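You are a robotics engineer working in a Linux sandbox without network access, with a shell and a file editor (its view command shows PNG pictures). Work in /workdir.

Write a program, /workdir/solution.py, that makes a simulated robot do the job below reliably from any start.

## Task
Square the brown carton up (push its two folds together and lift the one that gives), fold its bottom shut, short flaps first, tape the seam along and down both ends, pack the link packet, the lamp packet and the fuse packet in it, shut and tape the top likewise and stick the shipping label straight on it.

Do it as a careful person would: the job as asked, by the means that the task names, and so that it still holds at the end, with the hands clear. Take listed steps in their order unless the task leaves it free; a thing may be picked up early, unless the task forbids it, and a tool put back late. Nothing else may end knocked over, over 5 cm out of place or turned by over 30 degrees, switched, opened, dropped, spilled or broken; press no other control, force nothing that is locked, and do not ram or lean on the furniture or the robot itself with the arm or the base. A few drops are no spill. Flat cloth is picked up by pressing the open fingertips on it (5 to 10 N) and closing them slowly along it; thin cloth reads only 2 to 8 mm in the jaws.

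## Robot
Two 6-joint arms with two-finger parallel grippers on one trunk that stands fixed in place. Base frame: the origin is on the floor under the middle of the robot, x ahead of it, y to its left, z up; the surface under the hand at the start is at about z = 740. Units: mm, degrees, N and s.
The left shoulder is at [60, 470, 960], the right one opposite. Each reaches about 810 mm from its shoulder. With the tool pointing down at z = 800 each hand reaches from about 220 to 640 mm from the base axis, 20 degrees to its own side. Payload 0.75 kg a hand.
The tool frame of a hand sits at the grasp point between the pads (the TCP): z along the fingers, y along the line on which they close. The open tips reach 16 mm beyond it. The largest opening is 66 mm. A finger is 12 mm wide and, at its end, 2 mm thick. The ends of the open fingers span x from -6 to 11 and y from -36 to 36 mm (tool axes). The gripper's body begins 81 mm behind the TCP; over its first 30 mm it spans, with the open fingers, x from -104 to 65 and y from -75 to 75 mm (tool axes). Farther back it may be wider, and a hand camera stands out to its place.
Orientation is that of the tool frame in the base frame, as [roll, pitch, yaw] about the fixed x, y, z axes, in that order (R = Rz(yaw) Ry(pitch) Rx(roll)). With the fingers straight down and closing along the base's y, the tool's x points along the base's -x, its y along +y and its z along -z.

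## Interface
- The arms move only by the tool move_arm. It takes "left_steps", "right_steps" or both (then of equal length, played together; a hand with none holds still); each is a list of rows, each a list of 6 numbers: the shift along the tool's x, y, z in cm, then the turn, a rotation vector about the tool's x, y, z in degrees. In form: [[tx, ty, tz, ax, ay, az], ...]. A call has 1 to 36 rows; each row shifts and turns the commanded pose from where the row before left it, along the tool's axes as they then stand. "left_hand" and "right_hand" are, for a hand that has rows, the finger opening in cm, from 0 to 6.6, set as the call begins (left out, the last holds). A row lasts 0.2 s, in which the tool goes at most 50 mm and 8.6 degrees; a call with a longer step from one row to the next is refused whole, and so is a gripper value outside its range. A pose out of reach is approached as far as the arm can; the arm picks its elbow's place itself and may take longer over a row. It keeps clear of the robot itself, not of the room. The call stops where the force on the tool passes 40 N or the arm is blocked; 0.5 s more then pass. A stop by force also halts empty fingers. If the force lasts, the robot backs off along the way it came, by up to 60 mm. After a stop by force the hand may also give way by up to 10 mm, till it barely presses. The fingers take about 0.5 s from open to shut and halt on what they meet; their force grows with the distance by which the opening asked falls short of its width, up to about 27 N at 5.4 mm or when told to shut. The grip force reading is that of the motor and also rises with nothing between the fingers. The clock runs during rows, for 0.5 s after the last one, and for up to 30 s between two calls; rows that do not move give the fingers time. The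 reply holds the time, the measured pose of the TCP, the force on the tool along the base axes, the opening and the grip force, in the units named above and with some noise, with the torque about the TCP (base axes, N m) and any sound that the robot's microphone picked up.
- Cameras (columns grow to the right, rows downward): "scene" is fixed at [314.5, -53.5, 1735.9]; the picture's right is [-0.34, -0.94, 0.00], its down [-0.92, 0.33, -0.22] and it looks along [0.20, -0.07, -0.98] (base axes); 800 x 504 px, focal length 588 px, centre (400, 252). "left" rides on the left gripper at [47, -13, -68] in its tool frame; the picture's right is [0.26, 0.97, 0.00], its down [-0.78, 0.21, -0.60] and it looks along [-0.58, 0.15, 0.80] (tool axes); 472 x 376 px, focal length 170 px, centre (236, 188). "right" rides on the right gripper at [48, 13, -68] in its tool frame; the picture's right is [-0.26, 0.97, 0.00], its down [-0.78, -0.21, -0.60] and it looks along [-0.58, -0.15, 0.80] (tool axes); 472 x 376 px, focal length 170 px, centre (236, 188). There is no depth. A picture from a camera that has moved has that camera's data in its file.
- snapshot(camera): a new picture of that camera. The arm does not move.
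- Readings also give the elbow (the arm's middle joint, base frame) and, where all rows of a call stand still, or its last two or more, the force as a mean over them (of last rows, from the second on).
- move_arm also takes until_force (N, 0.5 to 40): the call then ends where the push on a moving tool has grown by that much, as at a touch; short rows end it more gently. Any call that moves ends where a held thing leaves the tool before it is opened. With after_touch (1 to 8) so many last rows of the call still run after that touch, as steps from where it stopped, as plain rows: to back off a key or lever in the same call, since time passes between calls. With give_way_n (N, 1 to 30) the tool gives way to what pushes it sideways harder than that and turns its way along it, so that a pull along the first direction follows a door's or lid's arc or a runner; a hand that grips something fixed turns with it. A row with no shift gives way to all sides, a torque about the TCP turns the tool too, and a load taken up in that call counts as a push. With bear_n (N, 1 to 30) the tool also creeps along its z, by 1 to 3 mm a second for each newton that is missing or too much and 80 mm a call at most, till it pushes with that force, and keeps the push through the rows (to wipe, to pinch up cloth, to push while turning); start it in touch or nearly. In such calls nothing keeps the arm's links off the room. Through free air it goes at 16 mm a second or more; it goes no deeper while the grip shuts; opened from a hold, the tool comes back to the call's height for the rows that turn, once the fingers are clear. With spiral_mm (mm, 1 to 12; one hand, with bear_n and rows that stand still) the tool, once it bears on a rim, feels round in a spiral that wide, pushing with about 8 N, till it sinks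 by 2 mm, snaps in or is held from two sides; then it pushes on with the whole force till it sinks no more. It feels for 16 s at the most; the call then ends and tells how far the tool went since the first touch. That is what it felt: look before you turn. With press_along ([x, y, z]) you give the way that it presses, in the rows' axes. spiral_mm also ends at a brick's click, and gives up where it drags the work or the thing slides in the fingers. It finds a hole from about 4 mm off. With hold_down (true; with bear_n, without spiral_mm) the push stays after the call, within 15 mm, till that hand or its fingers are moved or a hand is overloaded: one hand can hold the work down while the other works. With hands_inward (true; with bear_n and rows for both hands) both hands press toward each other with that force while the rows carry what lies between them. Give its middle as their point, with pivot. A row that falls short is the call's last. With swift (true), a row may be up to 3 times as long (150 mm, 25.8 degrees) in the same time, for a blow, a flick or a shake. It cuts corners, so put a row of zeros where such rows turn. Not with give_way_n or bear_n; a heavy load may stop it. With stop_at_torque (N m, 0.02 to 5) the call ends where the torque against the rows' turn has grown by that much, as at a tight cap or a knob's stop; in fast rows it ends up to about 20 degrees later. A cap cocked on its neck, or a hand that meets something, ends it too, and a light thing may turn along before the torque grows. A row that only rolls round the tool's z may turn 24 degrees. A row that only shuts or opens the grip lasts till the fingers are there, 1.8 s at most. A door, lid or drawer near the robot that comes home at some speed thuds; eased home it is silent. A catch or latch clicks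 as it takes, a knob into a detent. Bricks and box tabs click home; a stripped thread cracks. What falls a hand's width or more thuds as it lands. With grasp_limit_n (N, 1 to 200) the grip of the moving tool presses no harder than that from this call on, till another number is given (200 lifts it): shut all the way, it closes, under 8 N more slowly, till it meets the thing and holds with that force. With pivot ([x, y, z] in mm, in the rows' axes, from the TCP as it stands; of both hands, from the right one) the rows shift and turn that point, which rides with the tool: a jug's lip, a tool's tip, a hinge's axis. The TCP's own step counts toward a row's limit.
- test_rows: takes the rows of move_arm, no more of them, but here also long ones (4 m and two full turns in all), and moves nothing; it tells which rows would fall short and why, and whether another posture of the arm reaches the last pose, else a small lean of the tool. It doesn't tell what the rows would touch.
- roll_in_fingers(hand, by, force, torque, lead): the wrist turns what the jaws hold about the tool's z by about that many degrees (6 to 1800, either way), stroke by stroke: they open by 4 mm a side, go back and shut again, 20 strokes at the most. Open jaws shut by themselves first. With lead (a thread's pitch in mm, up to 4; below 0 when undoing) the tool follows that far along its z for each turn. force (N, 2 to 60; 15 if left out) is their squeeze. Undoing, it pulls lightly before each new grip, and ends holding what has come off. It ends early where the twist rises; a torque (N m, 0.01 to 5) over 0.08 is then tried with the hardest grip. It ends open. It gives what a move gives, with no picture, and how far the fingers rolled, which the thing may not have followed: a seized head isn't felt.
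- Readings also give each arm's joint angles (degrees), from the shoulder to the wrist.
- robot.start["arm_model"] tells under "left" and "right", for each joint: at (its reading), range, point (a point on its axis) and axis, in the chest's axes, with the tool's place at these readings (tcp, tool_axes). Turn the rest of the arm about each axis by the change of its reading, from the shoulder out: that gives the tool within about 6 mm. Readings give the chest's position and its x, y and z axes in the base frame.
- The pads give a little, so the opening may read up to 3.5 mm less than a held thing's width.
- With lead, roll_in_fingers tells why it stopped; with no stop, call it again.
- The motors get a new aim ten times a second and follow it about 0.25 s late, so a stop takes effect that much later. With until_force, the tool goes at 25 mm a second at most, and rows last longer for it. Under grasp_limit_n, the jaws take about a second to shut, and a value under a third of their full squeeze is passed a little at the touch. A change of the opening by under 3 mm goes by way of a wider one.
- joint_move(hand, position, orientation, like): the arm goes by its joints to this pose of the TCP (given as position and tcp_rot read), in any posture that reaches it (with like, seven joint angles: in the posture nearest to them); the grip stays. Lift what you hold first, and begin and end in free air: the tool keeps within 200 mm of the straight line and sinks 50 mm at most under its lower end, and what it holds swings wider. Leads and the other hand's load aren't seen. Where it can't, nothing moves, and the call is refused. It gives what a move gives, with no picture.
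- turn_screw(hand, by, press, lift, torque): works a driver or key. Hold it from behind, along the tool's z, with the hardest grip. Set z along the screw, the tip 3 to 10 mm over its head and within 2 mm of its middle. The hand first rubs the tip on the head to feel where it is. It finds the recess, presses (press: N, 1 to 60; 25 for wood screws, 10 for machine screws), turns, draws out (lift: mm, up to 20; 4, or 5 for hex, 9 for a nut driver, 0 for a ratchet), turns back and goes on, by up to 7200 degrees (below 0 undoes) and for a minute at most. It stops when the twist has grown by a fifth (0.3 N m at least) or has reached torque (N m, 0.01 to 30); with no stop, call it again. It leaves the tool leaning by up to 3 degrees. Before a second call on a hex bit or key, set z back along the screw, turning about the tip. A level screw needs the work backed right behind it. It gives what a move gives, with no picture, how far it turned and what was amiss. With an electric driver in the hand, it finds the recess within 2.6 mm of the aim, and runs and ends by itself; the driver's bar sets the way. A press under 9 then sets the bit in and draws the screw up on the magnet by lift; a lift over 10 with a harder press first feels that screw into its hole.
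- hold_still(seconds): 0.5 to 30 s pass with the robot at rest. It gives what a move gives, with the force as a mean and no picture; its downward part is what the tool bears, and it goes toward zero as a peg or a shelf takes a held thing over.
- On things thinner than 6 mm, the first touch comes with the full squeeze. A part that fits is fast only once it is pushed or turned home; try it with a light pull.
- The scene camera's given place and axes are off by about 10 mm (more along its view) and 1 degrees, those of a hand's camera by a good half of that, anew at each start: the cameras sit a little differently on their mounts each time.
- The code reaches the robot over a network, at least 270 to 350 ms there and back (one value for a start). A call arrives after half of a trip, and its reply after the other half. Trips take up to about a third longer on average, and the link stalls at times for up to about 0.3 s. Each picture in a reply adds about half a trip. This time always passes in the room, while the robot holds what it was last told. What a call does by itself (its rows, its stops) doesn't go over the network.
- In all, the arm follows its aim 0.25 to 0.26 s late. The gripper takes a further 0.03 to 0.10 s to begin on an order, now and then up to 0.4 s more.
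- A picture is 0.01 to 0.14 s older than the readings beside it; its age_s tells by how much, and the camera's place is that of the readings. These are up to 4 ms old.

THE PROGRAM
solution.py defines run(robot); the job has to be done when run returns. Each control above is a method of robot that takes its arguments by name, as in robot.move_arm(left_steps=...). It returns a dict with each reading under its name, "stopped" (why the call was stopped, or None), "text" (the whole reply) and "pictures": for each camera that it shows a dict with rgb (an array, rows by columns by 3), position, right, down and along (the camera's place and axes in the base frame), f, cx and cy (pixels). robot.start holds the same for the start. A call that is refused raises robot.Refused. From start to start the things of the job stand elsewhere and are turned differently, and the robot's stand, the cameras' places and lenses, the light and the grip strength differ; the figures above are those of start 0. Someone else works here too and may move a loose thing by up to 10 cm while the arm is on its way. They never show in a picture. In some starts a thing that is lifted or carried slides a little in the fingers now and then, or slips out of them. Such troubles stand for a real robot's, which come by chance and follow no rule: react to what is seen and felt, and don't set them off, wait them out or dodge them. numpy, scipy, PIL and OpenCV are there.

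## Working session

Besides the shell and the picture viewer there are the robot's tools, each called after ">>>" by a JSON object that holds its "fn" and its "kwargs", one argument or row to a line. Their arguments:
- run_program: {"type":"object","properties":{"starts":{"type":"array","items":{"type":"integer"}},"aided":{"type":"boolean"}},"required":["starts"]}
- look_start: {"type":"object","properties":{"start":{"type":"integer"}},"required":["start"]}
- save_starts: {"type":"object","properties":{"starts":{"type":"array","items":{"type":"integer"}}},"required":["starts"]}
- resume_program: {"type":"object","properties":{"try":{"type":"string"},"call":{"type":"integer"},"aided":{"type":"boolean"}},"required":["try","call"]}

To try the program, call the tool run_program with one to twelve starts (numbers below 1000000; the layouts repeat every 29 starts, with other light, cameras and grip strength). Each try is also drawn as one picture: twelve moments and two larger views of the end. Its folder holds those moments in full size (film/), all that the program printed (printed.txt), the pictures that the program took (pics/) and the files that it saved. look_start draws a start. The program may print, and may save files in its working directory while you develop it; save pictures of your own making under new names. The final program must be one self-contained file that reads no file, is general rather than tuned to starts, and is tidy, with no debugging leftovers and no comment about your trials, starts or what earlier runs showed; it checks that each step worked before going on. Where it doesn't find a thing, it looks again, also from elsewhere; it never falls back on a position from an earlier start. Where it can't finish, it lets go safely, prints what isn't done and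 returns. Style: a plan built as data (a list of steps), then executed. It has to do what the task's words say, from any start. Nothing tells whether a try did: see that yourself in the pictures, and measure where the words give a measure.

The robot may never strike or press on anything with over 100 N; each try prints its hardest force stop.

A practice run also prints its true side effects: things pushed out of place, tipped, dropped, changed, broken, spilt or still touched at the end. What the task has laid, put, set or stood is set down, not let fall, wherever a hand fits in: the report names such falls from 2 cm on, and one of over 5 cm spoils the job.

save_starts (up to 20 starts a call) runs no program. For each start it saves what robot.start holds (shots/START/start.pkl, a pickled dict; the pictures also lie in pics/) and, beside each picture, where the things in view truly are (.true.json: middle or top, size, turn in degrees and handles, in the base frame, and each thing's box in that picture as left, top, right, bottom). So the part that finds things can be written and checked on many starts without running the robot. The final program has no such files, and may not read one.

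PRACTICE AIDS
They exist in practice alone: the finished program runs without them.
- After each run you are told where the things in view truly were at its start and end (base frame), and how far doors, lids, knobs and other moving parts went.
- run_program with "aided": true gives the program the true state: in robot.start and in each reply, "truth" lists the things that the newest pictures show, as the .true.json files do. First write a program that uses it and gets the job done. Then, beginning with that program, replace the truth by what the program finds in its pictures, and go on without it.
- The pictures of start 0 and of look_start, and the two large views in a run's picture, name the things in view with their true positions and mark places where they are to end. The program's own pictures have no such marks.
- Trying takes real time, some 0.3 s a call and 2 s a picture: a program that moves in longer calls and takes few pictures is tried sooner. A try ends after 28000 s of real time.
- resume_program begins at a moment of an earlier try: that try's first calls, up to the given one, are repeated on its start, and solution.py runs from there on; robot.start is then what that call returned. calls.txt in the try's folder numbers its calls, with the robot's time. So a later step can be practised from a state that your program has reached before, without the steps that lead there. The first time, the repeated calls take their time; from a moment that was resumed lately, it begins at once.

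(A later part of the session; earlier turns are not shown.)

```bash
cd /workdir; cat src/f_bench.py src/g_packets.py
```

```text
# ---------------------------------------------------------------- the bench

SURVEY = {"left": ((430, 150, 920, 45, -135, -135), (440, 70, 940, 45, -60, -60), (400, -30, 900, 30, -60, -90),
                   (340, 210, 930, 45, -60, 135), (500, -30, 910, 45, -90, 90), (310, -100, 930, 30, -60, 45)),
          "right": ((460, -470, 970, 30, -105, 120), (330, -260, 920, 30, -15, 45), (420, -20, 920, 30, -30, 30),
                    (460, -370, 920, 30, 60, -105), (390, -40, 910, 15, 150, -45), (420, -200, 910, 30, 165, -90))}
# Places from which a hand's camera overlooks its side of the table.
LOOKOUTS = {"left": ((320, 190, 1010, 0, 0, 0), (400, 230, 1020, 10, -90, -70), (310, 20, 1060, 0, 0, -20)),
            "right": ((330, -480, 1000, 0, 0, 0), (440, -440, 1020, 15, 90, 80), (420, -640, 980, 0, 0, 60))}


class Bench(Body):
    """The robot with its cameras, and what it knows of the things on the table."""

    def __init__(self, robot):
        super().__init__(robot)
        self.balance, self.places, self.taken = {}, {}, {}
        self.scene = self.table = self.carton = None
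        self.surveys = 0

    def things(self, *but):
        """The solids of what lies on the table; the carton is taken as one lump."""
        parts = [part for name, place in self.places.items() if name not in but for part in parts_of(name, place)]
        if "carton" not in but:
            corners = np.vstack([at(T, solid.points) for solid, T in carton_model(self.carton)[1]])
            parts.append((Solid(corners), np.eye(4)))
        return parts

    def obstacles(self):
        if self.carton is None:
            return super().obstacles() + [(FURNITURE[0], pose(Z * 90))]
        return super().obstacles() + self.things()

    def let_go(self, hand, opening):
        self.grip(**{hand: opening})
        self.arms[hand].held = []
        self.taken.pop(hand, None)

    def look(self, name):
        view = View(name, self.robot.snapshot(camera=name)["pictures"][name], self.balance.get(name))
        self.balance[name] = view.balance
        if name in HANDS:
            arm = self.arms[name]
            arm.q = view.q = arm.refine(view.given @ inv(arm.given_mount), arm.q)
            view.camera = arm.now @ arm.mount
        elif self.scene is not None:
            view.camera = self.scene
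        if self.scene is not None:
            for arm in self.arms.values():
                view.blockers += arm.parts(arm.q)[:2 if arm.name == name else -len(arm.held) or None]
        return view

    def views(self, *names):
        return [self.look(name) for name in ("scene",) + names]

    def survey(self):
        """Look at the table from many places and calibrate arms and cameras on it."""
        self.scene = self.carton = None
        self.park()
        views = self.views(*HANDS)
        for name in HANDS:
            for stand in SURVEY[name]:
                tool = pose(stand[:3] + Z * 15 * self.surveys, tilted(*stand[3:]))
                self.swing({name: self.arms[name].solve(tool, UPRIGHT)})
                views.append(self.look(name))
            self.park(name)
        self.surveys += 1
        places, shares = calibrate(self, views)
        if np.percentile(shares, 20) < 0.3 or np.median(shares) < 0.5:
            raise Trouble("the pictures of the flat carton do not agree")
        self.scene, self.table = views[0].camera, on_table(*places["table"])
        self.carton = flat_state(places["carton"])
        self.find(*FINDERS)

    def seek(self, hands, judge):
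        """Judge pictures from where the hands are, then from elsewhere, till judge is content."""
        if judge(self.views(*hands)):
            return True
        free = [name for name in hands if not self.arms[name].held and not self.arms[name].push.any()]
        for stands in zip(*(LOOKOUTS[name] for name in free)):
            self.reach(**{name: pose(stand[:3], tilted(*stand[3:])) for name, stand in zip(free, stands)},
                       **{name + "_hand": 6.6 for name in free})
            if judge(self.views(*hands)):
                return True
        return False

    def find(self, *names, hands=HANDS):
        """Look where packets, gun or label are now."""
        missing = list(names)

        def judge(views):
            for name in list(missing):
                share, place = FINDERS[name](views)
                if share > 0.3:
                    self.places[name] = place
                    missing.remove(name)
            return not missing

        if not self.seek(hands, judge):
            raise Trouble("cannot find the " + " or the ".join(missing))

    def locate(self, *hands, skew=2.0, flaps=None, rolls=()):
        """Look where the carton is now and how it is bent; gives how far it is from where it was thought.

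        skew and flaps tell how unsure those angles are; rolls are other ways in which it may stand.
        """
        before = self.carton
        spread = np.r_[14, 14, 4, 0, skew, np.zeros(8)]
        spread[FLAPS[self.upper_end]] = flaps or 0

        def judge(views):
            guesses = [np.r_[before[PLACE], roll, before[SKEW:]] for roll in (before[ROLL], *rolls)]
            how = (spread, "card tape", "table grey")
            share, state = best_fit(views, carton_shape, guesses, *how)
            if share < 0.75:
                guesses = [state] + [align(views, carton_shape, guess, *how) for guess in guesses] if skew else []
                guesses += [flat_state(find_flat(views))] * int(before[ROLL] == 0)
                share, state = best_fit(views, carton_shape, guesses, *how)
            if share > 0.35:
                self.carton = state if 7 < state[SKEW] < 168 else flat_state(state[PLACE])
            return share > 0.35

        if not self.seek(hands, judge):
            raise Trouble("cannot make out the carton")
        return np.linalg.norm((self.carton - before)[PLACE] * (1, 1, 2))

    @property
    def upper_end(self):
        """-1 while the carton's bottom is up, else 1."""
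        return -1 if self.carton[ROLL] < 0 else 1

    @property
    def middle(self):
        return carton_model(self.carton)[0]

    @property
    def rim(self):
        """The middle of the upper long hinges' plane: x to the right along the seam, y away, z up."""
        return pose(self.middle[:3, 3] + 48 * Z, spin(Z * self.carton[2]))


# ---------------------------------------------------------------- the packets

WORK_ZONE = block((0, 900), (-800, 118), (TABLE, TABLE + 175))
BEDS = {"link": (30.0, 7.0), "lamp": (-30.0, 7.0), "fuse": (0.0, 44.0)}    # along the carton, and height


def raised(tool, height):
    """The same pose with the fingertips at a height over the table."""
    return shifted(tool, Z * (TABLE + height - at(tool, TIP)[2]))


def moving_holds(name):
    """Tool poses on a packet for carrying it about, the handiest first."""
    return [tips_at((0, 0, PACKETS[name][2] - 19), tilted(tilt, toward))
            for tilt in (0, 20, -20, 38, -38, 52) for toward in (90, -90)]


def packing_holds(name):
    """Shallow holds near one end, with which the hand fits between the carton's flaps."""
    hold = tips_at((0, 21, PACKETS[name][2] - 12), tilted(0, 90))
    return [hold, pose(R=spin(Z * 180)) @ hold]


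def open_hand(tool, opening=66):
    return placed(fingers(opening) + HAND_SOLIDS, tool)


class Packing(Bench):
    """Moving the packets out of the way, and into the carton."""

    def can_take(self, hand, tool, others):
        """Whether an open hand can come down to this pose between the other things."""
        return (all(self.arms[hand].postures(shifted(tool, step)) for step in (0 * Z, 65 * Z, 8 * X))
                and clearance(open_hand(tool), others + placed(FURNITURE, np.eye(4))) > 3
                and self.arms[hand].entry([shifted(tool, 65 * Z), tool]) is not None)

    def awkward(self, name, place, others):
        """0 for a packet that lies aside, ready for packing; 1 if the left hand can take it with ease; else 2."""
        T, zones = on_table(*place), [(WORK_ZONE, np.eye(4)), (LEFT_LANE, on_table(*self.stations["flat"]))]
        if clearance(parts_of(name, place), zones) > 0 and any(
                self.can_take("left", T @ hold, others + zones[:1]) for hold in packing_holds(name)):
            return 0
        return 1 if any(self.can_take("left", T @ hold, others) for hold in moving_holds(name)[:6]) else 2

    def free_places(self, name, others):
        """Places with room for a packet and fingers: those at the far left first, from the robot outward."""
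        for gap_wanted, across, turn, along in itertools.product(
                (22, 17), range(-50, -420, -20), (0, 90), range(22, 330, 8)):
            T = self.table @ pose((along + turn / 4, across, 0), spin(Z * turn))
            place = np.r_[T[:2, 3], heading(T[:, 0])]
            if clearance(parts_of(name, place), others) > gap_wanted:
                yield place

    def next_shift(self, levels):
        """A packet, hand, hold and new place with which the table gets tidier."""
        for wanted, name in itertools.product((0, 1), levels):
            if levels[name] <= wanted:
                continue
            others, T = self.things(name), on_table(*self.places[name])
            holds = [(hand, hold) for hold in moving_holds(name) for hand in HANDS[:1 + wanted]
                     if self.can_take(hand, T @ hold, others)][:4]
            for place in self.free_places(name, others) if holds else ():
                if self.awkward(name, place, others) > wanted:
                    continue
                for (hand, hold), turn in itertools.product(holds, (0, 180)):
                    if self.can_take(hand, on_table(*place + turn * Z) @ hold, others):
                        return name, hand, hold, place + turn * Z
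        raise Trouble("there is no way to move the packets aside")

    def make_room(self):
        """Lay the packets that are still loose at the left, out of the carton's way."""
        loose = [name for name in PACKETS if name not in self.packed]
        for _ in range(8):
            self.park()
            self.find(*loose)
            levels = {name: self.awkward(name, self.places[name], self.things(name, "carton")) for name in loose}
            if not any(levels.values()):
                return
            name, hand, hold, place = self.next_shift(levels)
            self.pick_packet(name, hand, hold)
            self.set_packet(name, hand, place)
        raise Trouble("the packets are still in the way")

    def pick_packet(self, name, hand, hold):
        arm, thought = self.arms[hand], self.places[name]
        tool = on_table(*thought) @ hold
        self.reach(**{hand: [shifted(tool, 65 * Z), tool], hand + "_hand": 6.6})
        self.find(name, hands=(hand,))
        place = self.places[name]
        place[2] = thought[2] + wrap(place[2] - thought[2], 180)
        if np.linalg.norm(place - thought) > 15:
            raise Trouble(f"the {name} packet has moved")
        tool = on_table(*place) @ hold
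        self.move(**{hand: shifted(tool, 28 * Z)})
        self.settle(hand)
        self.move(**{hand: tool}, speed=60)
        self.grip(6, 18, **{hand: 0})
        if abs(arm.opening + 1.5 - PACKETS[name][0]) > 5:
            raise Trouble(f"the {name} packet is not in the fingers")
        arm.held, self.taken[hand] = [(PACKET_SOLIDS[name], inv(hold))], (name, self.places.pop(name))
        self.move(**{hand: shifted(tool, 65 * Z)}, speed=90, carrying=True)

    def still_holding(self, hand, width):
        if abs(self.arms[hand].opening - width) > 8:
            raise Trouble(f"the {self.taken[hand][0]} has slipped out of the fingers")

    def set_packet(self, name, hand, place):
        tool = on_table(*place, 1) @ inv(self.arms[hand].held[0][1])
        self.reach(**{hand: [shifted(tool, 65 * Z), tool]}, carrying=True)
        self.still_holding(hand, PACKETS[name][0])
        self.move(**{hand: tool}, speed=70, carrying=True)
        self.let_go(hand, PACKETS[name][0] + 12)
        self.places[name] = place
        self.move(**{hand: shifted(tool, 65 * Z)})

    def way_in(self, name):
        """Tool poses that bring a packet, low end first, from over the carton down to its bed."""
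        def over(x, side):
            lean = pose(R=spin(-Y * side) @ spin(X * 15))
            lowest, tips = at(lean, PACKET_SOLIDS[name].points)[:, 2].min(), at(lean @ hold, TIP)
            return on_table(*self.carton[PLACE]) @ pose((x, 25 - tips[1], height - lowest)) @ lean @ hold

        (along, height), hold = BEDS[name], packing_holds(name)[0]
        bed = over(along, 6 * np.sign(along))
        return [raised(over(-15, 6), 225), raised(bed, 125), bed]

    def seen_inside(self, name):
        """Whether a packet shows in the carton."""
        floor = [(block((-85, 85), (-55, 55), (30, 70)), on_table(*self.carton[PLACE]))]
        mouth = [(block((-100, 100), (-70, 70), (170, 171)), floor[0][1])]
        for view in self.views("left"):
            distance = np.linalg.norm(view.camera[:3, 3] - floor[0][1][:3, 3])
            if (view.shows(name) * view.cover(floor) * view.cover(mouth)).sum() * (distance / view.f) ** 2 > 500:
                return True
        return False

    def pack(self, name):
        self.park()
        if not self.seen_inside(name):
            self.make_room()
            T, others = on_table(*self.places[name]), self.things(name)
            holds = [hold for hold in packing_holds(name) if self.can_take("left", T @ hold, others)]
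            if not holds:
                raise Trouble(f"there is no room to take the {name} packet")
            self.pick_packet(name, "left", holds[0])
            self.locate()
            self.reach(left=self.way_in(name), carrying=True)
            self.still_holding("left", PACKETS[name][0])
            self.locate("left")
            way = self.way_in(name)
            self.move(left=way[0], carrying=True)
            self.settle("left")
            self.move(left=way[1:], speed=60, carrying=True)
            self.let_go("left", PACKETS[name][0] + 10)
            self.move(left=way[1::-1], speed=90)
            if not self.seen_inside(name):
                raise Trouble(f"the {name} packet does not show in the carton")
        self.packed.append(name)
        self.places.pop(name, None)
```

```bash
cd /workdir; cat src/h_carton.py src/i_flaps.py
```

```text
# ---------------------------------------------------------------- squaring and turning the carton

SQUARING_ROOM = block((-215, 250), (-122, 122), (0, 150))       # what the carton sweeps
LEFT_LANE = block((-240, -100), (-45, 45), (0, 100))            # where the left hand lies meanwhile


def stop(x, tilt, up=0.0):
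    """The left hand with its fingertips on the table, in the frame of the left fold."""
    return tips_at((x, 0, 10 * np.sin(np.radians(tilt)) + up), tilted(tilt, 0), TOE)


def clamp(middle, out, roll, tilt, up):
    """Both hands' poses with the open fingertips against the carton's two end walls."""
    frame = middle @ pose(Y * up, spin(X * roll))
    return {name: frame @ tips_at(X * side * (LONG / 2 + CARD + out), tilted(tilt, 90 + 90 * side), TOE)
            for name, side in zip(HANDS, (-1, 1))}


class Squaring(Bench):
    """Bringing the flat carton into shape, and turning it over."""

    @property
    def left_fold(self):
        """On the table under the left fold of the lying carton: x toward the right fold."""
        return carton_model(self.carton)[1][0][1] @ pose(-CARD * Z)

    def choose_stations(self):
        """Where the carton is worked on: clear of feeder and gun, and near the robot, where both arms reach."""
        others = self.things("carton", *PACKETS)

        def cost(place):
            T = on_table(*place)
            parts = [(SQUARING_ROOM, T), (LEFT_LANE, T)] + open_hand(T @ tips_at((250, 0, 25), tilted(30, 180, 90)), 15)
            room = min(clearance(parts, others), clearance(others, parts), at(inv(self.table), T[:3, 3])[0] - 40)
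            return 20 * max(0, 18 - room) + abs(place[0] - 365) + abs(place[1] + 140) / 2

        edge, feeder = self.table[0, 3], skin(parts_of("label", self.places["label"]))[:, 0].min()
        self.stations = {
            "flat": np.array(min(itertools.product(range(320, 420, 5), range(-180, -60, 5), [-90.0]), key=cost)),
            "turning": np.array([max(385, edge + 90), -160, -90.0]),
            "taping": np.array([max(360, edge + 84), -200, -90.0]),
            "packing": np.array([min(max(355, edge + 60), feeder - 92), -5, -90.0])}

    def sliding_ways(self):
        """Fingertip poses that slide the flat carton to its place or, if the left hand is too far, nearer to that."""
        def way(place, spot, R):
            frames = [on_table(*between) for between in np.linspace(self.carton[PLACE], place, 9)]
            return [tips_at(at(T, spot), R, HEEL) for T in [shifted(frames[0], 40 * Z)] + frames]

        for spot, tilt, toward in itertools.product(((-70, 0, 8), (-70, -80, 8), (-70, 80, 8)), (25, 38, 50), (-80, -45)):
            left = way(self.stations["flat"], spot, tilted(tilt, toward))
            if self.left.entry(left) is not None and min(
                    clearance(open_hand(tool), self.things("carton")) for tool in left) > 8:
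                return {"left": left, "right": way(self.stations["flat"], (150, 0, 12), tilted(12, 60))}
        return {"right": way(self.carton[PLACE] + 70 * unit((self.stations["flat"] - self.carton[PLACE]) * (1, 1, 0)),
                             (60, 0, 12), tilted(8, 0))}

    def lay_straight(self):
        """Slide the flat carton to the place for squaring."""
        for _ in range(7):
            self.park()
            self.locate(*HANDS, skew=0)
            if abs((self.carton[PLACE] - self.stations["flat"]) / (10, 12, 5)).max() < 1:
                return
            ways = self.sliding_ways()
            self.reach(**ways, **{name + "_hand": 0 for name in ways})
            if self.locate(skew=0) > 15:
                continue
            self.move(**{name: way[1] for name, way in ways.items()}, speed=60)
            self.move(push={name: -7 * Z for name in ways})
            self.move(**{name: way[2:] for name, way in ways.items()}, speed=70, rest=2, push={
                name: 3.5 * unit(np.diff(np.array(way)[1:, :3, 3], axis=0)) - 7 * Z for name, way in ways.items()})
            self.carton[PLACE] = self.stations["flat"]
            self.withdraw(*ways)
        raise Trouble("the flat carton does not come to lie straight")

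    def brace(self, tilt, right):
        """Set the left fingertips on the table against the left fold, and bring the right hand to its first pose.

        right gives that hand's poses in the frame of the fold, which is returned.
        """
        self.reach(left=self.left_fold @ [stop(-25, tilt, 60), stop(0, tilt), stop(0, 55)],
                   right=self.left_fold @ right, left_hand=6.6, right_hand=6.6)
        if self.locate(*HANDS, skew=0.1) > 15:
            raise Trouble("the carton has moved")
        self.move(left=self.left_fold @ stop(-16, tilt, 8), right=self.left_fold @ right[1])
        self.settle(*HANDS)
        return self.left_fold

    def push_folds(self):
        """Push the two folds together and lift the right one as it gives, till the walls lean the other way.

        Each hand rests on the table so that its pushing edge is as high as the hinge of its fold.
        """
        opening = (15.0, 16.5, 13.5)[self.squeezes % 3]
        edge = TIP + Y * (opening / 2 + 0.6)

        def right(skew, out=0.0, up=0.0):
            return tips_at(LONG * X + spin(-Y * skew) @ X * WIDE + (out, 0, CARD + up), tilted(30, 180, 90), edge)

        def squeeze(force, slope, down=8.0):
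            along = fold[:3, :3] @ spin(-Y * slope) @ X
            return {"left": min(force, 19) * along * (1, 1, 0) - down * Z, "right": -force * along}

        def span():
            return np.linalg.norm(at(self.left.now, TOE) - at(self.right.now, edge))

        self.squeezes += 1
        fold = self.brace(23, [right(0, 20, 60), right(0, 12, 14), right(FLAT_SKEW), right(118)])
        self.move(left=fold @ stop(-8, 23), right=fold @ right(FLAT_SKEW, 8), right_hand=opening / 10,
                  push={name: -3 * Z for name in HANDS}, speed=30, rest=3)
        self.move(left=fold @ stop(2, 23), right=fold @ right(FLAT_SKEW, -2), push=squeeze(13, 14, 3), speed=15, rest=2)
        flat = span()
        self.move(right=[fold @ pose(R=spin(-Y * a)) @ right(FLAT_SKEW) for a in (5, 10)],
                  push=squeeze(13, 11), speed=50, rest=1)
        for force in range(16, 38, 3):
            if span() < flat - 5:
                break
            if force > 34:
                self.move(push=squeeze(8, 11))
                self.move(right=fold @ right(FLAT_SKEW), speed=50)
                raise Trouble("the folds do not give")
            self.move(push=squeeze(force, 11), rest=1)
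        skews = np.linspace(36, 118, 8)
        self.move(left=[fold @ stop(0, np.interp(a, (20, 95), (28, 55))) for a in skews],
                  right=[fold @ right(a, 0, -1) for a in skews], speed=50, rest=2,
                  push=by_hand([squeeze(np.interp(a, (36, 75), (11, 5)), 0.4 * a) for a in skews]))
        self.move(right=[fold @ right(a) for a in (105, 92, 80)], push=squeeze(0, 0, 0), speed=60)
        self.move(left=fold @ [stop(-20, 55, 8), stop(-70, 45, 100)], right=fold @ [right(70, 25, 10), right(70, 70, 50)])
        self.carton = np.r_[at(fold, (112, 0, 0))[:2], self.carton[2], 0, 80, np.zeros(8)]

    def overbend(self, skew):
        """Take the upper right edge between two fingers over to that skew and back, so that the creases yield."""
        def top(skew, up=0.0):
            corner = LONG * X + spin(-Y * skew) @ X * WIDE + Z * (2 * CARD + up)
            return tips_at(corner - 24 * X, tilted(np.interp(skew, (100, 145), (25, 5)), 180, 90), TIP + 22 * Y)

        def bend(angles):
            angles = np.linspace(*angles, int(abs(angles[1] - angles[0]) / 9) + 2)
            self.move(right=[fold @ top(a) for a in angles], speed=70, rest=2,
                      push={"right": [-np.interp(a, (70, 110), (3, 8)) * Z for a in angles]})

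        start, halfway = self.carton[SKEW], min(skew, 116)
        fold = self.brace(55, [top(start, 50), top(start, 25), top(90), top(skew)])
        self.move(left=fold @ stop(-3, 55), right=fold @ top(start), right_hand=4.4, speed=40, rest=1,
                  push={"left": -10 * Z, "right": -3 * Z})
        bend((start, halfway))
        self.move(left=fold @ [stop(-15, 55, 8), stop(-150, 55, 120)], push={"left": 0 * Z})
        bend((halfway, skew))
        self.move(right=[fold @ top(a) for a in np.linspace(skew, 90, 6)] + [fold @ top(90, 50)], speed=70,
                  push={"right": [-force * Z for force in (6, 5, 4, 3, 1, 0, 0)]})
        self.move(right=fold @ tips_at((320, 0, 200), tilted(20, 180, 90)), right_hand=6.6)
        self.carton[:2], self.carton[SKEW] = at(fold, (100, 0, 0))[:2], 90

    def square(self):
        self.locate(*HANDS, skew=15)
        if self.carton[SKEW] == FLAT_SKEW:
            self.lay_straight()
            self.push_folds()
            self.locate(*HANDS, skew=15)
        if self.carton[SKEW] == FLAT_SKEW:
            raise Trouble("the carton has stayed flat")
        over, back = 118.0, 66.0
        for _ in range(6):
            short = 90 - self.carton[SKEW]
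            if abs(short) < 3:
                return
            if short > 0:
                over = min(160, over + 1.15 * short * (short < 35))
            else:
                back += 1.5 * short
            self.overbend(over if short > 0 else back)
            self.locate(*HANDS, skew=15)
        if abs(self.carton[SKEW] - 90) > 7:
            raise Trouble(f"the carton's corners stand at {self.carton[SKEW]:.0f} degrees")

    def carry(self, place, roll, first=0.0, tilt=40.0, up=10.0):
        """Clamp the carton between both hands, turn it to a roll about its length and set it down at a place.

        The hands begin rolled by first, lean by tilt and hold it by up toward its top.
        """
        def way():
            states = np.linspace(self.carton, np.r_[place, roll, self.carton[SKEW:]], 7)
            middles = [shifted(carton_model(state)[0], 12 * Z) for state in states]
            return [self.middle] + middles + [shifted(middles[-1], -12 * Z)]

        def hands(middle, out=0.0, height=0.0):
            return clamp(shifted(middle, height * Z), out, first - before, tilt, up)

        before = self.carton[ROLL]
        self.reach(**by_hand([hands(self.middle, 35, 70)] + [hands(middle) for middle in way()]),
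                   left_hand=6.6, right_hand=6.6)
        if self.locate(*HANDS) > 20:
            raise Trouble("the carton has moved")
        middles = way()
        self.move(**hands(middles[0], 15))
        self.settle(*HANDS)
        self.move(**hands(middles[0]), speed=40)
        squeezes = [{"left": 5.5 * middle[:3, 0], "right": -5.5 * middle[:3, 0]} for middle in middles]
        self.move(push=squeezes[0], rest=1)
        self.move(**by_hand([hands(middle) for middle in middles]), push=by_hand(squeezes), speed=55, turn=15, rest=1)
        self.carton[:4] = *place, roll
        self.move(push={name: 0 * Z for name in HANDS})
        self.move(**by_hand([hands(middles[-1], 30), hands(middles[-1], 40, 70)]), speed=80)
        self.locate(*HANDS, skew=3, flaps=3, rolls={before} - {roll})

    def stand(self, station, roll):
        """Have the carton stand at a station: bottom up with a roll of -90, upright with 90."""
        place, turning = self.stations[station], self.stations["turning"]
        turns = {(0, -90): (place, -90, 45, 72, 0), (-90, 90): (turning + 10 * X, 0, -55, 72, 0),
                 (0, 90): (turning, 90, -65, 72, 12)}
        self.locate(*HANDS, rolls={0, self.carton[ROLL] or roll} - {self.carton[ROLL]})
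        for _ in range(6):
            if self.carton[ROLL] != roll:
                self.carry(*turns[self.carton[ROLL], roll])
            elif abs((self.carton[PLACE] - place) / (9, 12, 4)).max() > 1:
                self.carry(place, roll)
            else:
                return
        raise Trouble("the carton does not come to stand where it should")


# ---------------------------------------------------------------- folding the flaps
# Places and poses here are in the rim's frame. A side is -1 for near or left, 1 for far or right.

SIDE = {"left": -1, "right": 1}
NEAR, FAR = -1, 1
HOLD = -18 * Z


def on_short(side, angle, r, off=0.0, y=0.0):
    """The tool with its fingertips on a short flap that is folded by angle, r from its hinge."""
    tilt = np.interp(angle, (0, 90, 122), (50, 42, 35))
    toe = angle < 90 - tilt
    point = (side * LONG / 2, y, -4) + spin(-Y * side * angle) @ (side * (CARD + off), 0, r + 10 * toe)
    return tips_at(point, tilted(tilt, 90 + 90 * side), TOE if toe else HEEL)


def on_long(side, x, angle, r, off=0.0):
    """A point on a long flap's outer face."""
    return (x, side * WIDE / 2, 0) + spin(X * side * angle) @ (0, side * (CARD + off), r)


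def fork(short, near, off=0.0, out=0.0):
    """The left hand astride the near long flap, with its inner fingertip on the short flap."""
    return about(-Y * WIDE / 2, -X * near) @ shifted(on_short(-1, short, 36, off, -WIDE / 2 - 1), -out * X)


def on_far(angle, off=0.0):
    return tips_at(on_long(FAR, 15, angle, 52, off), spin(X * (angle / 6 - 30)) @ tilted(42, 180), HEEL)


def on_near(angle, r, off=0.0):
    """The shut left fingers lie almost flat, so that reaching across the seam they hold both flaps."""
    return tips_at(on_long(NEAR, -38, angle, r, off + 3), tilted(62, 62, 187))


class Folding(Bench):
    """Shutting the upper end of the carton."""

    def flap_index(self, side):
        return FLAPS[self.upper_end].start + (0 if side == self.upper_end else 2)

    def flap(self, side):
        return self.carton[self.flap_index(side)]

    def bear(self, direction, force):
        return self.rim[:3, :3] @ direction * force

    def splay(self, side):
        """Bend a long flap outward, as it leans into the way of the short ones."""
        start = self.flap(side)
        way = [self.rim @ tips_at(on_long(side, 30, angle, 58, -CARD) + up * Z, tilted(25, 180, 90))
               for angle, up in ((start + 22, 45), (start + 22, 0), (-14 - start, 0), (12, 0), (12, 45))]
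        self.reach(right=way, right_hand=0)
        self.move(right=way, speed=60)

    def fold_shorts(self):
        """Fold both short flaps in beyond square, so that they stay nearly shut."""
        self.locate(*HANDS, flaps=25)
        if max(self.flap(NEAR), self.flap(FAR)) > 30:
            return
        for side in (NEAR, FAR):
            if self.flap(side) > 3 and self.upper_end not in self.creased:
                self.splay(side)
                self.locate(*HANDS, flaps=8)
        angles = (0, 0, 10, 20, 30, 40, 50, 60, 75, 90, 105, 122)
        ways = {name: [self.rim @ on_short(side, a, 33, 20 * (k == 0)) for k, a in enumerate(angles)]
                for name, side in SIDE.items()}
        self.reach(**ways, left_hand=2.8, right_hand=2.8)
        self.settle(*HANDS)
        self.move(**ways, speed=50, rest=2, push={
            name: [self.bear(spin(-Y * side * a) @ X, -side * np.interp(a, (0, 20, 50, 90), (0, 9, 9, 6))) for a in angles]
            for name, side in SIDE.items()})
        if max(gap(arm.now, arm.aimed)[0] for arm in self.arms.values()) > 18:
            raise Trouble("a short flap does not fold")
        self.creased.add(self.upper_end)
        self.move(**{name: [self.rim @ on_short(side, a, 33, 10 * (a < 60)) for a in (90, 70, 55)]
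                     for name, side in SIDE.items()}, push={name: 0 * Z for name in HANDS}, speed=60)
        self.carton[FLAPS[self.upper_end]][1::2] = 80

    def catch_shorts(self):
        """Hold the short flaps down and tip the near long flap over them."""
        near = self.flap(NEAR)
        self.reach(left=self.rim @ [fork(55, near, 10, 55), fork(91, near), fork(89, 42)],
                   right=self.rim @ [on_short(1, 55, 45, 10, 25), on_far(0), on_far(90)], left_hand=2.8, right_hand=0)
        self.locate("left", flaps=3)
        near = self.flap(NEAR)
        self.move(left=self.rim @ fork(55, near, 10, 45), right=self.rim @ on_short(1, 55, 45, 10, 25))
        self.settle(*HANDS)
        self.move(left=self.rim @ fork(55, near, 10), speed=70)
        self.move(left=self.rim @ [fork(a, near) for a in (70, 91)],
                  right=self.rim @ [on_short(1, a, 45, 0, 25) for a in (70, 97)],
                  push={name: -2 * Z for name in HANDS}, speed=40, rest=1)
        self.move(left=self.rim @ fork(89, near), left_hand=0, grasp_limit_n=200, rest=3)
        self.move(left=self.rim @ fork(89, 42), turn=20, rest=1)
        self.move(right=shifted(self.right.aimed, 100 * Z), push={"right": 0 * Z})

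    def fold_longs(self):
        """Fold the far long flap, then the near one, and end with the left fingers holding both down."""
        forked, far = max(self.flap(NEAR), self.flap(FAR)) <= 30, self.flap(FAR)
        way = [shifted(on_far(far, 15), 45 * Z), on_far(far, 10), on_far(90)]
        if forked:
            self.catch_shorts()
        else:
            self.reach(right=self.rim @ way, right_hand=0)
        self.move(right=self.rim @ way[:2])
        self.settle("right")
        angles = np.linspace(far, 90, 6)
        pushes = np.array([self.bear(spin(X * max(a, 35)) @ Y, -8 * (a != far)) for a in angles])
        self.move(right=self.rim @ [on_far(a) for a in angles], speed=35,
                  push={"right": pushes, "left": (pushes * (-0.7, -0.7, 0) - 2 * Z) * forked})
        self.move(push={"right": -20 * Z}, rest=1)
        if at(inv(self.rim) @ self.right.now, HEEL)[2] > 17:
            raise Trouble("the far flap does not fold")
        if forked:
            self.move(left=self.rim @ fork(89, 25), push={"left": 0 * Z})
            self.move(left=self.rim @ fork(89, 25) @ pose(-9 * Y), left_hand=2.2, rest=1)
            self.move(left=self.rim @ fork(89, 25, 0, 45) @ pose((0, -9, -20)), speed=50)
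            self.carton[self.flap_index(NEAR)] = 18
        self.carton[self.flap_index(FAR)] = 90
        self.fold_near()

    def fold_near(self):
        def hover():
            near = self.flap(NEAR)
            return self.rim @ [shifted(on_near(near, 55, 30), 25 * Z), on_near(near, 55, 10), on_near(90, 82)]

        self.reach(left=hover(), left_hand=0)
        self.locate("left", flaps=8)
        self.reach(left=hover())
        self.move(left=hover()[1])
        self.settle("left")
        angles = np.linspace(self.flap(NEAR), 90, 7)
        self.move(left=self.rim @ [on_near(a, 55) for a in angles], speed=50, rest=1,
                  push={"left": [self.bear(spin(-X * a) @ Y, 7 * (a != angles[0])) for a in angles]})
        self.move(left=self.rim @ [on_near(90, 55, 14), on_near(90, 82, 16)], push={"left": 0 * Z}, speed=50, rest=1)
        self.settle("left")
        self.move(left=self.rim @ on_near(90, 82), push={"left": -8 * Z}, speed=30, rest=1)
        self.move(push={"left": HOLD, "right": 0 * Z})
        self.move(right=self.rim @ [on_far(90, 30), tips_at((150, 0, 90), tilted(25, 180))], right_hand=6.6)
        self.carton[FLAPS[self.upper_end]] = 90
        self.locate("right", flaps=12)
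        if min(self.flap(NEAR), self.flap(FAR)) < 72:
            raise Trouble("the long flaps are not held down")
        self.carton[FLAPS[self.upper_end]] = 90
```

```bash
cd /workdir; cat src/j_tape.py src/k_label.py src/z_job.py
```

```text
# ---------------------------------------------------------------- taping

PIVOT, GUN_GRIP, GUN_HEAD = np.array([3.0, 0, 11]), np.array([-85.0, -17, 28]), 153 * X
# The roller's way in the rim's frame: x, z, the gun's lean, the way it pushes (0 is along x, 90 down) and how hard.
OVER_THE_TOP = ((90, 85, 45, 0, 0), (-40, 75, 42, 0, 0), (-138, 45, 35, 0, 0), (-138, 0, 22, 0, 0), (-128, -52, 9, 0, 0))
UP_THE_FIRST_END = ((-115, -52, 9, 0, 11), (-115, -40, 11, 0, 11), (-115, -20, 14, 0, 11), (-115, 6, 21, 0, 9),
                    (-111, 14, 26, 45, 8), (-100, 17, 30, 90, 10), (-86, 15, 32, 90, 13))
ALONG_THE_SEAM = ((92, 15, 48, 90, 13), (94, 17, 50, 90, 0), (122, 15, 72, 90, 0), (122, -2, 80, 180, 0))
DOWN_THE_LAST_END = ((115, -2, 80, 180, 4), (115, -2, 80, 180, 10), (115, -8, 80, 180, 10), (115, -52, 80, 180, 10))
OFF_THE_BLADE = ((116, -52, 60, 180, 3), (160, -45, 45, 180, 0), (205, 50, 35, 180, 0))


def gun_in_hand(numbers):
    """The gun's pose in the tool, from its shifts along the tool's x and z and its turns about y and x."""
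    across, along, swing, pry = numbers
    return pose((across, 0, along), spin((pry, swing, 0)) @ np.column_stack([Z, Y, -X])) @ pose((98, 17, -29))


def raising(place, angle, tilt, up=0.0):
    """The tool on the gun's handle while that is raised by angle about the head; it swivels between the pads."""
    return on_table(*place, up) @ tips_at(at(about(GUN_HEAD, Y * angle), GUN_GRIP), tilted(tilt, 0), PIVOT)


def tape_seen(views, points, aside):
    """For each point, whether some picture shows it more orange than the card to both sides of it."""
    seen = np.zeros(len(points), bool)
    for view in views:
        pixels = view.project(np.stack([points, points + aside, points - aside]))
        tone = sample(view.tone, pixels)
        orange = tone[..., 0] - tone[..., 1]
        card = np.clip(np.median(orange[1:]), 0.8, 1.05)
        seen |= view.holds(pixels[0]) & (orange[0] > card + 0.15)
    return seen


class Taping(Folding):
    """Taping the upper end with the gun in the right hand, while the left one holds the carton."""

    def gauge_gun(self):
        """Look how the gun sits in the hand; gives by how much it has swung past the fingers' line."""
        view = self.look("right")
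        share, numbers = best_fit([view], lambda p: placed(GUN[:2], self.right.now @ gun_in_hand(p)),
                                  [(2, 0, swing, 0) for swing in (0, -14, -28, 14)], (4, 8, 6, 2), "red tape",
                                  None, (18, 12, 8, 5, 4))
        if share < 0.2 or abs(self.right.opening - 22) > 4:
            raise Trouble("the gun does not sit right in the hand")
        self.right.held = placed(GUN, gun_in_hand(numbers))
        self.roller = pose(at(gun_in_hand(numbers), (143, -51, 29)), spin(Y * numbers[2]))
        return numbers[2]

    def take_gun(self):
        """Raise the gun by its handle, and tilt the hand till its weight has swung it in line with the fingers."""
        def way():
            return [raising(self.places["gun"], *stop) for stop in (
                (0, 0, 75), (0, 0), (12, 0), (25, 0), (40, 5), (55, 14), (55, 20, 50))]

        self.reach(right=shifted(way()[0], 50 * Z), right_hand=6.6)
        self.find("gun", hands=("right",))
        self.reach(right=way())
        self.move(right=way()[1], right_hand=5, speed=80)
        self.settle("right")
        self.grip(6, 200, right=0)
        if abs(self.right.opening - 22) > 3:
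            raise Trouble("the gun's handle is not in the fingers")
        lift, self.taken["right"] = way()[2:], ("gun", self.places.pop("gun"))
        self.right.held = placed(GUN, gun_in_hand((2, 0, 0, 0)))
        self.move(right=lift, speed=90)
        tilt = 22
        for _ in range(4):
            self.move(right=tips_at((535, lift[-1][1, 3], TABLE + 300), tilted(tilt, 0)), rest=2)
            swing = self.gauge_gun()
            if swing > -5:
                return
            tilt = min(62, tilt - swing)

    def put_gun_back(self):
        place, tilt = self.taken["right"][1], 26 + spin_of(self.roller)[1]
        self.right.spot = TIP
        way = [raising(place, *stop) for stop in ((64, tilt, 45), (64, tilt, -2), (56, 12, -2), (45, 0, -2),
                                                  (35, 0, -2), (25, 0, -2), (15, 0, -2), (7, 0, -2), (0, 0, -2))]
        self.reach(right=way)
        self.move(right=way, speed=80, rest=1)
        self.let_go("right", 50)
        self.places["gun"] = place
        self.move(right=raising(place, 0, 0, 125), right_hand=6.6)
        self.find("gun", hands=("right",))

    def roller_poses(self, stops):
        return [self.rim @ pose((x, 0, z), spin(Y * lean) @ tilted(0, 90)) @ inv(self.roller) for x, z, lean, _, _ in stops]

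    def roll(self, stops, speed=35.0):
        """Take the roller through its stops; the left hand bears against it."""
        pushes = np.array([self.bear(spin(Y * way) @ X, force) for *_, way, force in stops])
        self.move(right=self.roller_poses(stops), speed=speed, rest=1,
                  push={"right": pushes, "left": HOLD - pushes * (0.5, 0.5, 0)})

    def lay_tape(self):
        """Up the left end, along the seam and down the right end; the left hand makes way once the roller is on top."""
        self.reach(right=self.roller_poses(OVER_THE_TOP + UP_THE_FIRST_END + ALONG_THE_SEAM + DOWN_THE_LAST_END))
        self.gauge_gun()
        self.right.spot = self.roller[:3, 3]
        self.roll(OVER_THE_TOP, 110)
        self.gauge_gun()
        self.roll(OVER_THE_TOP[-1:])
        self.settle("right")
        self.sounds = []
        self.roll(UP_THE_FIRST_END[:1])
        self.roll(UP_THE_FIRST_END[1:], 25)
        self.move(push={"left": 0 * Z}, rest=1)
        self.move(left=self.rim @ [on_near(90, 82, 16), on_near(90, 20, 14)], speed=70)
        self.settle("left")
        self.move(left=self.rim @ on_near(90, 20), push={"left": [-4 * Z, HOLD]}, speed=30)
        self.roll(ALONG_THE_SEAM)
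        self.roll(DOWN_THE_LAST_END, 22)
        self.roll(OFF_THE_BLADE, 90)
        self.withdraw("left")
        if "rip" not in self.sounds:
            raise Trouble("no tape has come off the gun")

    def check_tape(self):
        self.reach(**{name: self.rim @ tips_at((side * 190, 0, 10), tilted(48, 90 + 90 * side))
                      for name, side in SIDE.items()}, left_hand=6.6, right_hand=6.6)
        self.locate(*HANDS, flaps=12)
        views = self.views(*HANDS)
        stretches = {"along the seam": np.linspace((-94, 0, CARD), (94, 0, CARD), 24),
                     **{f"down the {name} end": np.linspace((side * 103.5, 0, -6), (side * 103.5, 0, -36), 8)
                        for name, side in SIDE.items()}}
        for where, points in stretches.items():
            if tape_seen(views, at(self.rim, points), 46 * self.rim[:3, 1]).mean() < 0.87:
                self.park()
                views += self.views()
                if tape_seen(views, at(self.rim, points), 46 * self.rim[:3, 1]).mean() < 0.87:
                    raise Trouble(f"tape is missing {where}")
        self.carton[FLAPS[self.upper_end]] = 90


# ---------------------------------------------------------------- the label

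LABEL_SPOT = pose((0, -35, CARD))       # in the rim's frame: along the seam, on the near half
LABEL_GRIP = -35 * X


def on_label(point, tilt, skew):
    """The tool with its pads above and below the label, in the label's frame; skew turns it in their plane."""
    return tips_at(point, tilted(tilt, 0, 90) @ spin(Y * skew))


def label_in_hand(skew, numbers):
    """The held label's pose in the tool, from how far it has slid along and across, drooped and turned."""
    along, across, droop, turn = numbers
    return (inv(on_label(0 * X, 90, skew)) @ pose(R=spin(Y * droop) @ spin(Z * turn))
            @ pose((along, across, 0) - LABEL_GRIP))


class Labelling(Folding, Squaring):
    """The left hand peels the label off and lays it down; the right one presses it on."""

    def peeling_way(self, skew):
        T = on_table(*self.places["label"], FEEDER_TOP)
        return [T @ on_label((x, 0, z), 68, skew) for x, z in ((-100, 35), (-68, 3), (-35, -2), (-65, 0), (-135, 12))]

    def laying_way(self, skew, sits=(0, 0, 0, 0)):
        """Down along an arc about the label's far end, which touches first."""
        along, across, _, turn = sits
        T = self.rim @ LABEL_SPOT @ pose((50, -across, 0), spin(-Z * turn))
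        return [T @ on_label(spin(Y * angle) @ -X * (84 + along) + up * Z, 52, skew)
                for angle, up in ((46, 25), (46, 0), (35, 0), (20, 0), (10, 0), (3, 0))]

    def gauge_label(self, skew):
        """Look how the label sits in the left hand."""
        share, sits = best_fit(self.views("right"), lambda p: [(LABEL, self.left.now @ label_in_hand(skew, p))],
                               [(0, 0, 8, turn) for turn in (0, -12, 12)], (4, 6, 5, 8), "white", None, (14, 9, 5, 3))
        if share < 0.2:
            raise Trouble("the label is not in the fingers")
        return sits

    def label_skew(self):
        """The least by which the hand must take the label askew in order to reach it."""
        for skew in sorted(range(-45, 26, 5), key=abs):
            if self.left.entry([shifted(tool, (10, -10, 0)) for tool in self.peeling_way(skew)]) is not None:
                return skew
        raise Trouble("the label is out of reach")

    def peel_label(self):
        self.park()
        self.find("label")
        skew = self.label_skew()
        if abs(skew) > 5:
            self.stations["labelling"] = self.stations["taping"] - skew * Z
            self.stand("labelling", 90)
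            self.park()
        self.reach(left=self.peeling_way(skew), left_hand=6.6)
        self.find("label", hands=("left",))
        way = self.peeling_way(skew)
        self.reach(left=way)
        self.move(left=way[1], left_hand=2.4, speed=60)
        self.settle("left")
        self.move(left=way[2], speed=40)
        self.settle("left")
        self.grip(5, 200, left=0)
        self.taken["left"] = ("label", skew)
        self.move(left=way[3:], speed=40)
        self.left.held = [(LABEL, label_in_hand(skew, (0, 0, 8, 0)))]

    def stick_label(self):
        def dab(x, z=0.0):
            return self.rim @ LABEL_SPOT @ tips_at((x, 0, z), tilted(25, 180), HEEL)

        if "left" not in self.taken:
            self.peel_label()
        skew = self.taken["left"][1]
        self.reach(right=[dab(125, 45), dab(-40)], right_hand=6.6)
        self.locate("right")
        self.reach(left=self.laying_way(skew))
        self.settle("left")
        way = self.laying_way(skew, self.gauge_label(skew))
        self.move(left=way[0], speed=40)
        self.settle("left")
        self.move(left=way[1:], speed=40, rest=1)
        self.move(right=dab(20, 22), right_hand=3)
        self.move(right=dab(20), push={"right": -8 * Z}, speed=40, rest=2)
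        self.let_go("left", 6)
        self.move(left=shifted(way[-1], self.bear(X, -30)), speed=30)
        self.move(left=shifted(way[-1], self.bear(X, -110) + 70 * Z))
        places = (20, 0, -20, -40, 40)
        self.move(right=[dab(x, z) for x in places for z in (12, 0, 0, 12)][3:], speed=60,
                  push={"right": [-force * Z for _ in places for force in (0, 3, 9, 0)][3:]})
        self.move(right=dab(110, 70), right_hand=6.6)

    def check_label(self):
        self.park("left")
        self.locate("right")
        share, (along, across, turn) = fit(
            self.views("right"), lambda p: [(LABEL, self.rim @ LABEL_SPOT @ pose((*p[:2], 0), spin(Z * p[2])))],
            (0, 0, 0), (12, 12, 8), "white", None, (16, 10, 5, 3))
        if share < 0.4 or abs(turn) > 8 or max(abs(along) - 35, -across) > 12:
            raise Trouble("the label does not lie straight on the carton")


# ---------------------------------------------------------------- the job

class Job(Packing, Taping, Labelling):
    def __init__(self, robot):
        super().__init__(robot)
        self.stations, self.squeezes, self.creased = {}, 0, set()
        self.packed, self.roller = [], np.eye(4)

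    def recover(self):
        """After a mishap: put down what is held and bring the hands clear."""
        for hand, arm in self.arms.items():
            name = self.taken.get(hand, [None])[0]
            if name != "label" and arm.opening < 12 and name:
                self.let_go(hand, 30)
            elif not name and self.carton is not None:
                self.grip(**{hand: min(66, arm.opening + 20)})
        self.withdraw(*HANDS)
        for hand, (name, place) in list(self.taken.items()):
            if name in PACKETS:
                self.set_packet(name, hand, place)
            elif name == "gun":
                self.put_gun_back()
        self.park()


# A step's actions, each with its arguments, are begun again from the first one if any of them fails.
Step = collections.namedtuple("Step", "what actions tries", defaults=(4,))
SHUT_AND_TAPE = [(Job.fold_shorts,), (Job.fold_longs,), (Job.take_gun,), (Job.lay_tape,), (Job.put_gun_back,),
                 (Job.check_tape,)]
PLAN = [
    Step("look the table over", [(Job.survey,), (Job.choose_stations,)]),
    Step("lay the packets aside", [(Job.make_room,)]),
    Step("square the carton up", [(Job.square,)], tries=6),
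    Step("shut and tape its bottom", [(Job.stand, "taping", -90), *SHUT_AND_TAPE], tries=5),
    Step("turn it over", [(Job.stand, "packing", 90)]),
    *(Step(f"pack the {name} packet", [(Job.stand, "packing", 90), (Job.pack, name)]) for name in PACKETS),
    Step("shut and tape its top", [(Job.stand, "taping", 90), *SHUT_AND_TAPE], tries=5),
    Step("stick the label on", [(Job.stick_label,)]),
    Step("see that the label is straight", [(Job.check_label,)], tries=2),
    Step("bring the hands clear", [(Job.park,)]),
]


def attempt(job, step):
    """Try a step till it has worked; gives whether it has."""
    for _ in range(step.tries):
        try:
            for action, *arguments in step.actions:
                action(job, *arguments)
            return True
        except (Trouble, job.robot.Refused) as error:
            print(f"Trying to {step.what}: {error}.")
        for _ in range(2):
            with contextlib.suppress(Trouble, job.robot.Refused):
                job.recover()
                break
    return False


def run(robot):
    job = Job(robot)
    for done, step in enumerate(PLAN):
        if not attempt(job, step):
            print("Not done: " + "; ".join(rest.what for rest in PLAN[done:]) + ".")
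            return
    print("The carton is packed, taped and labelled.")
```

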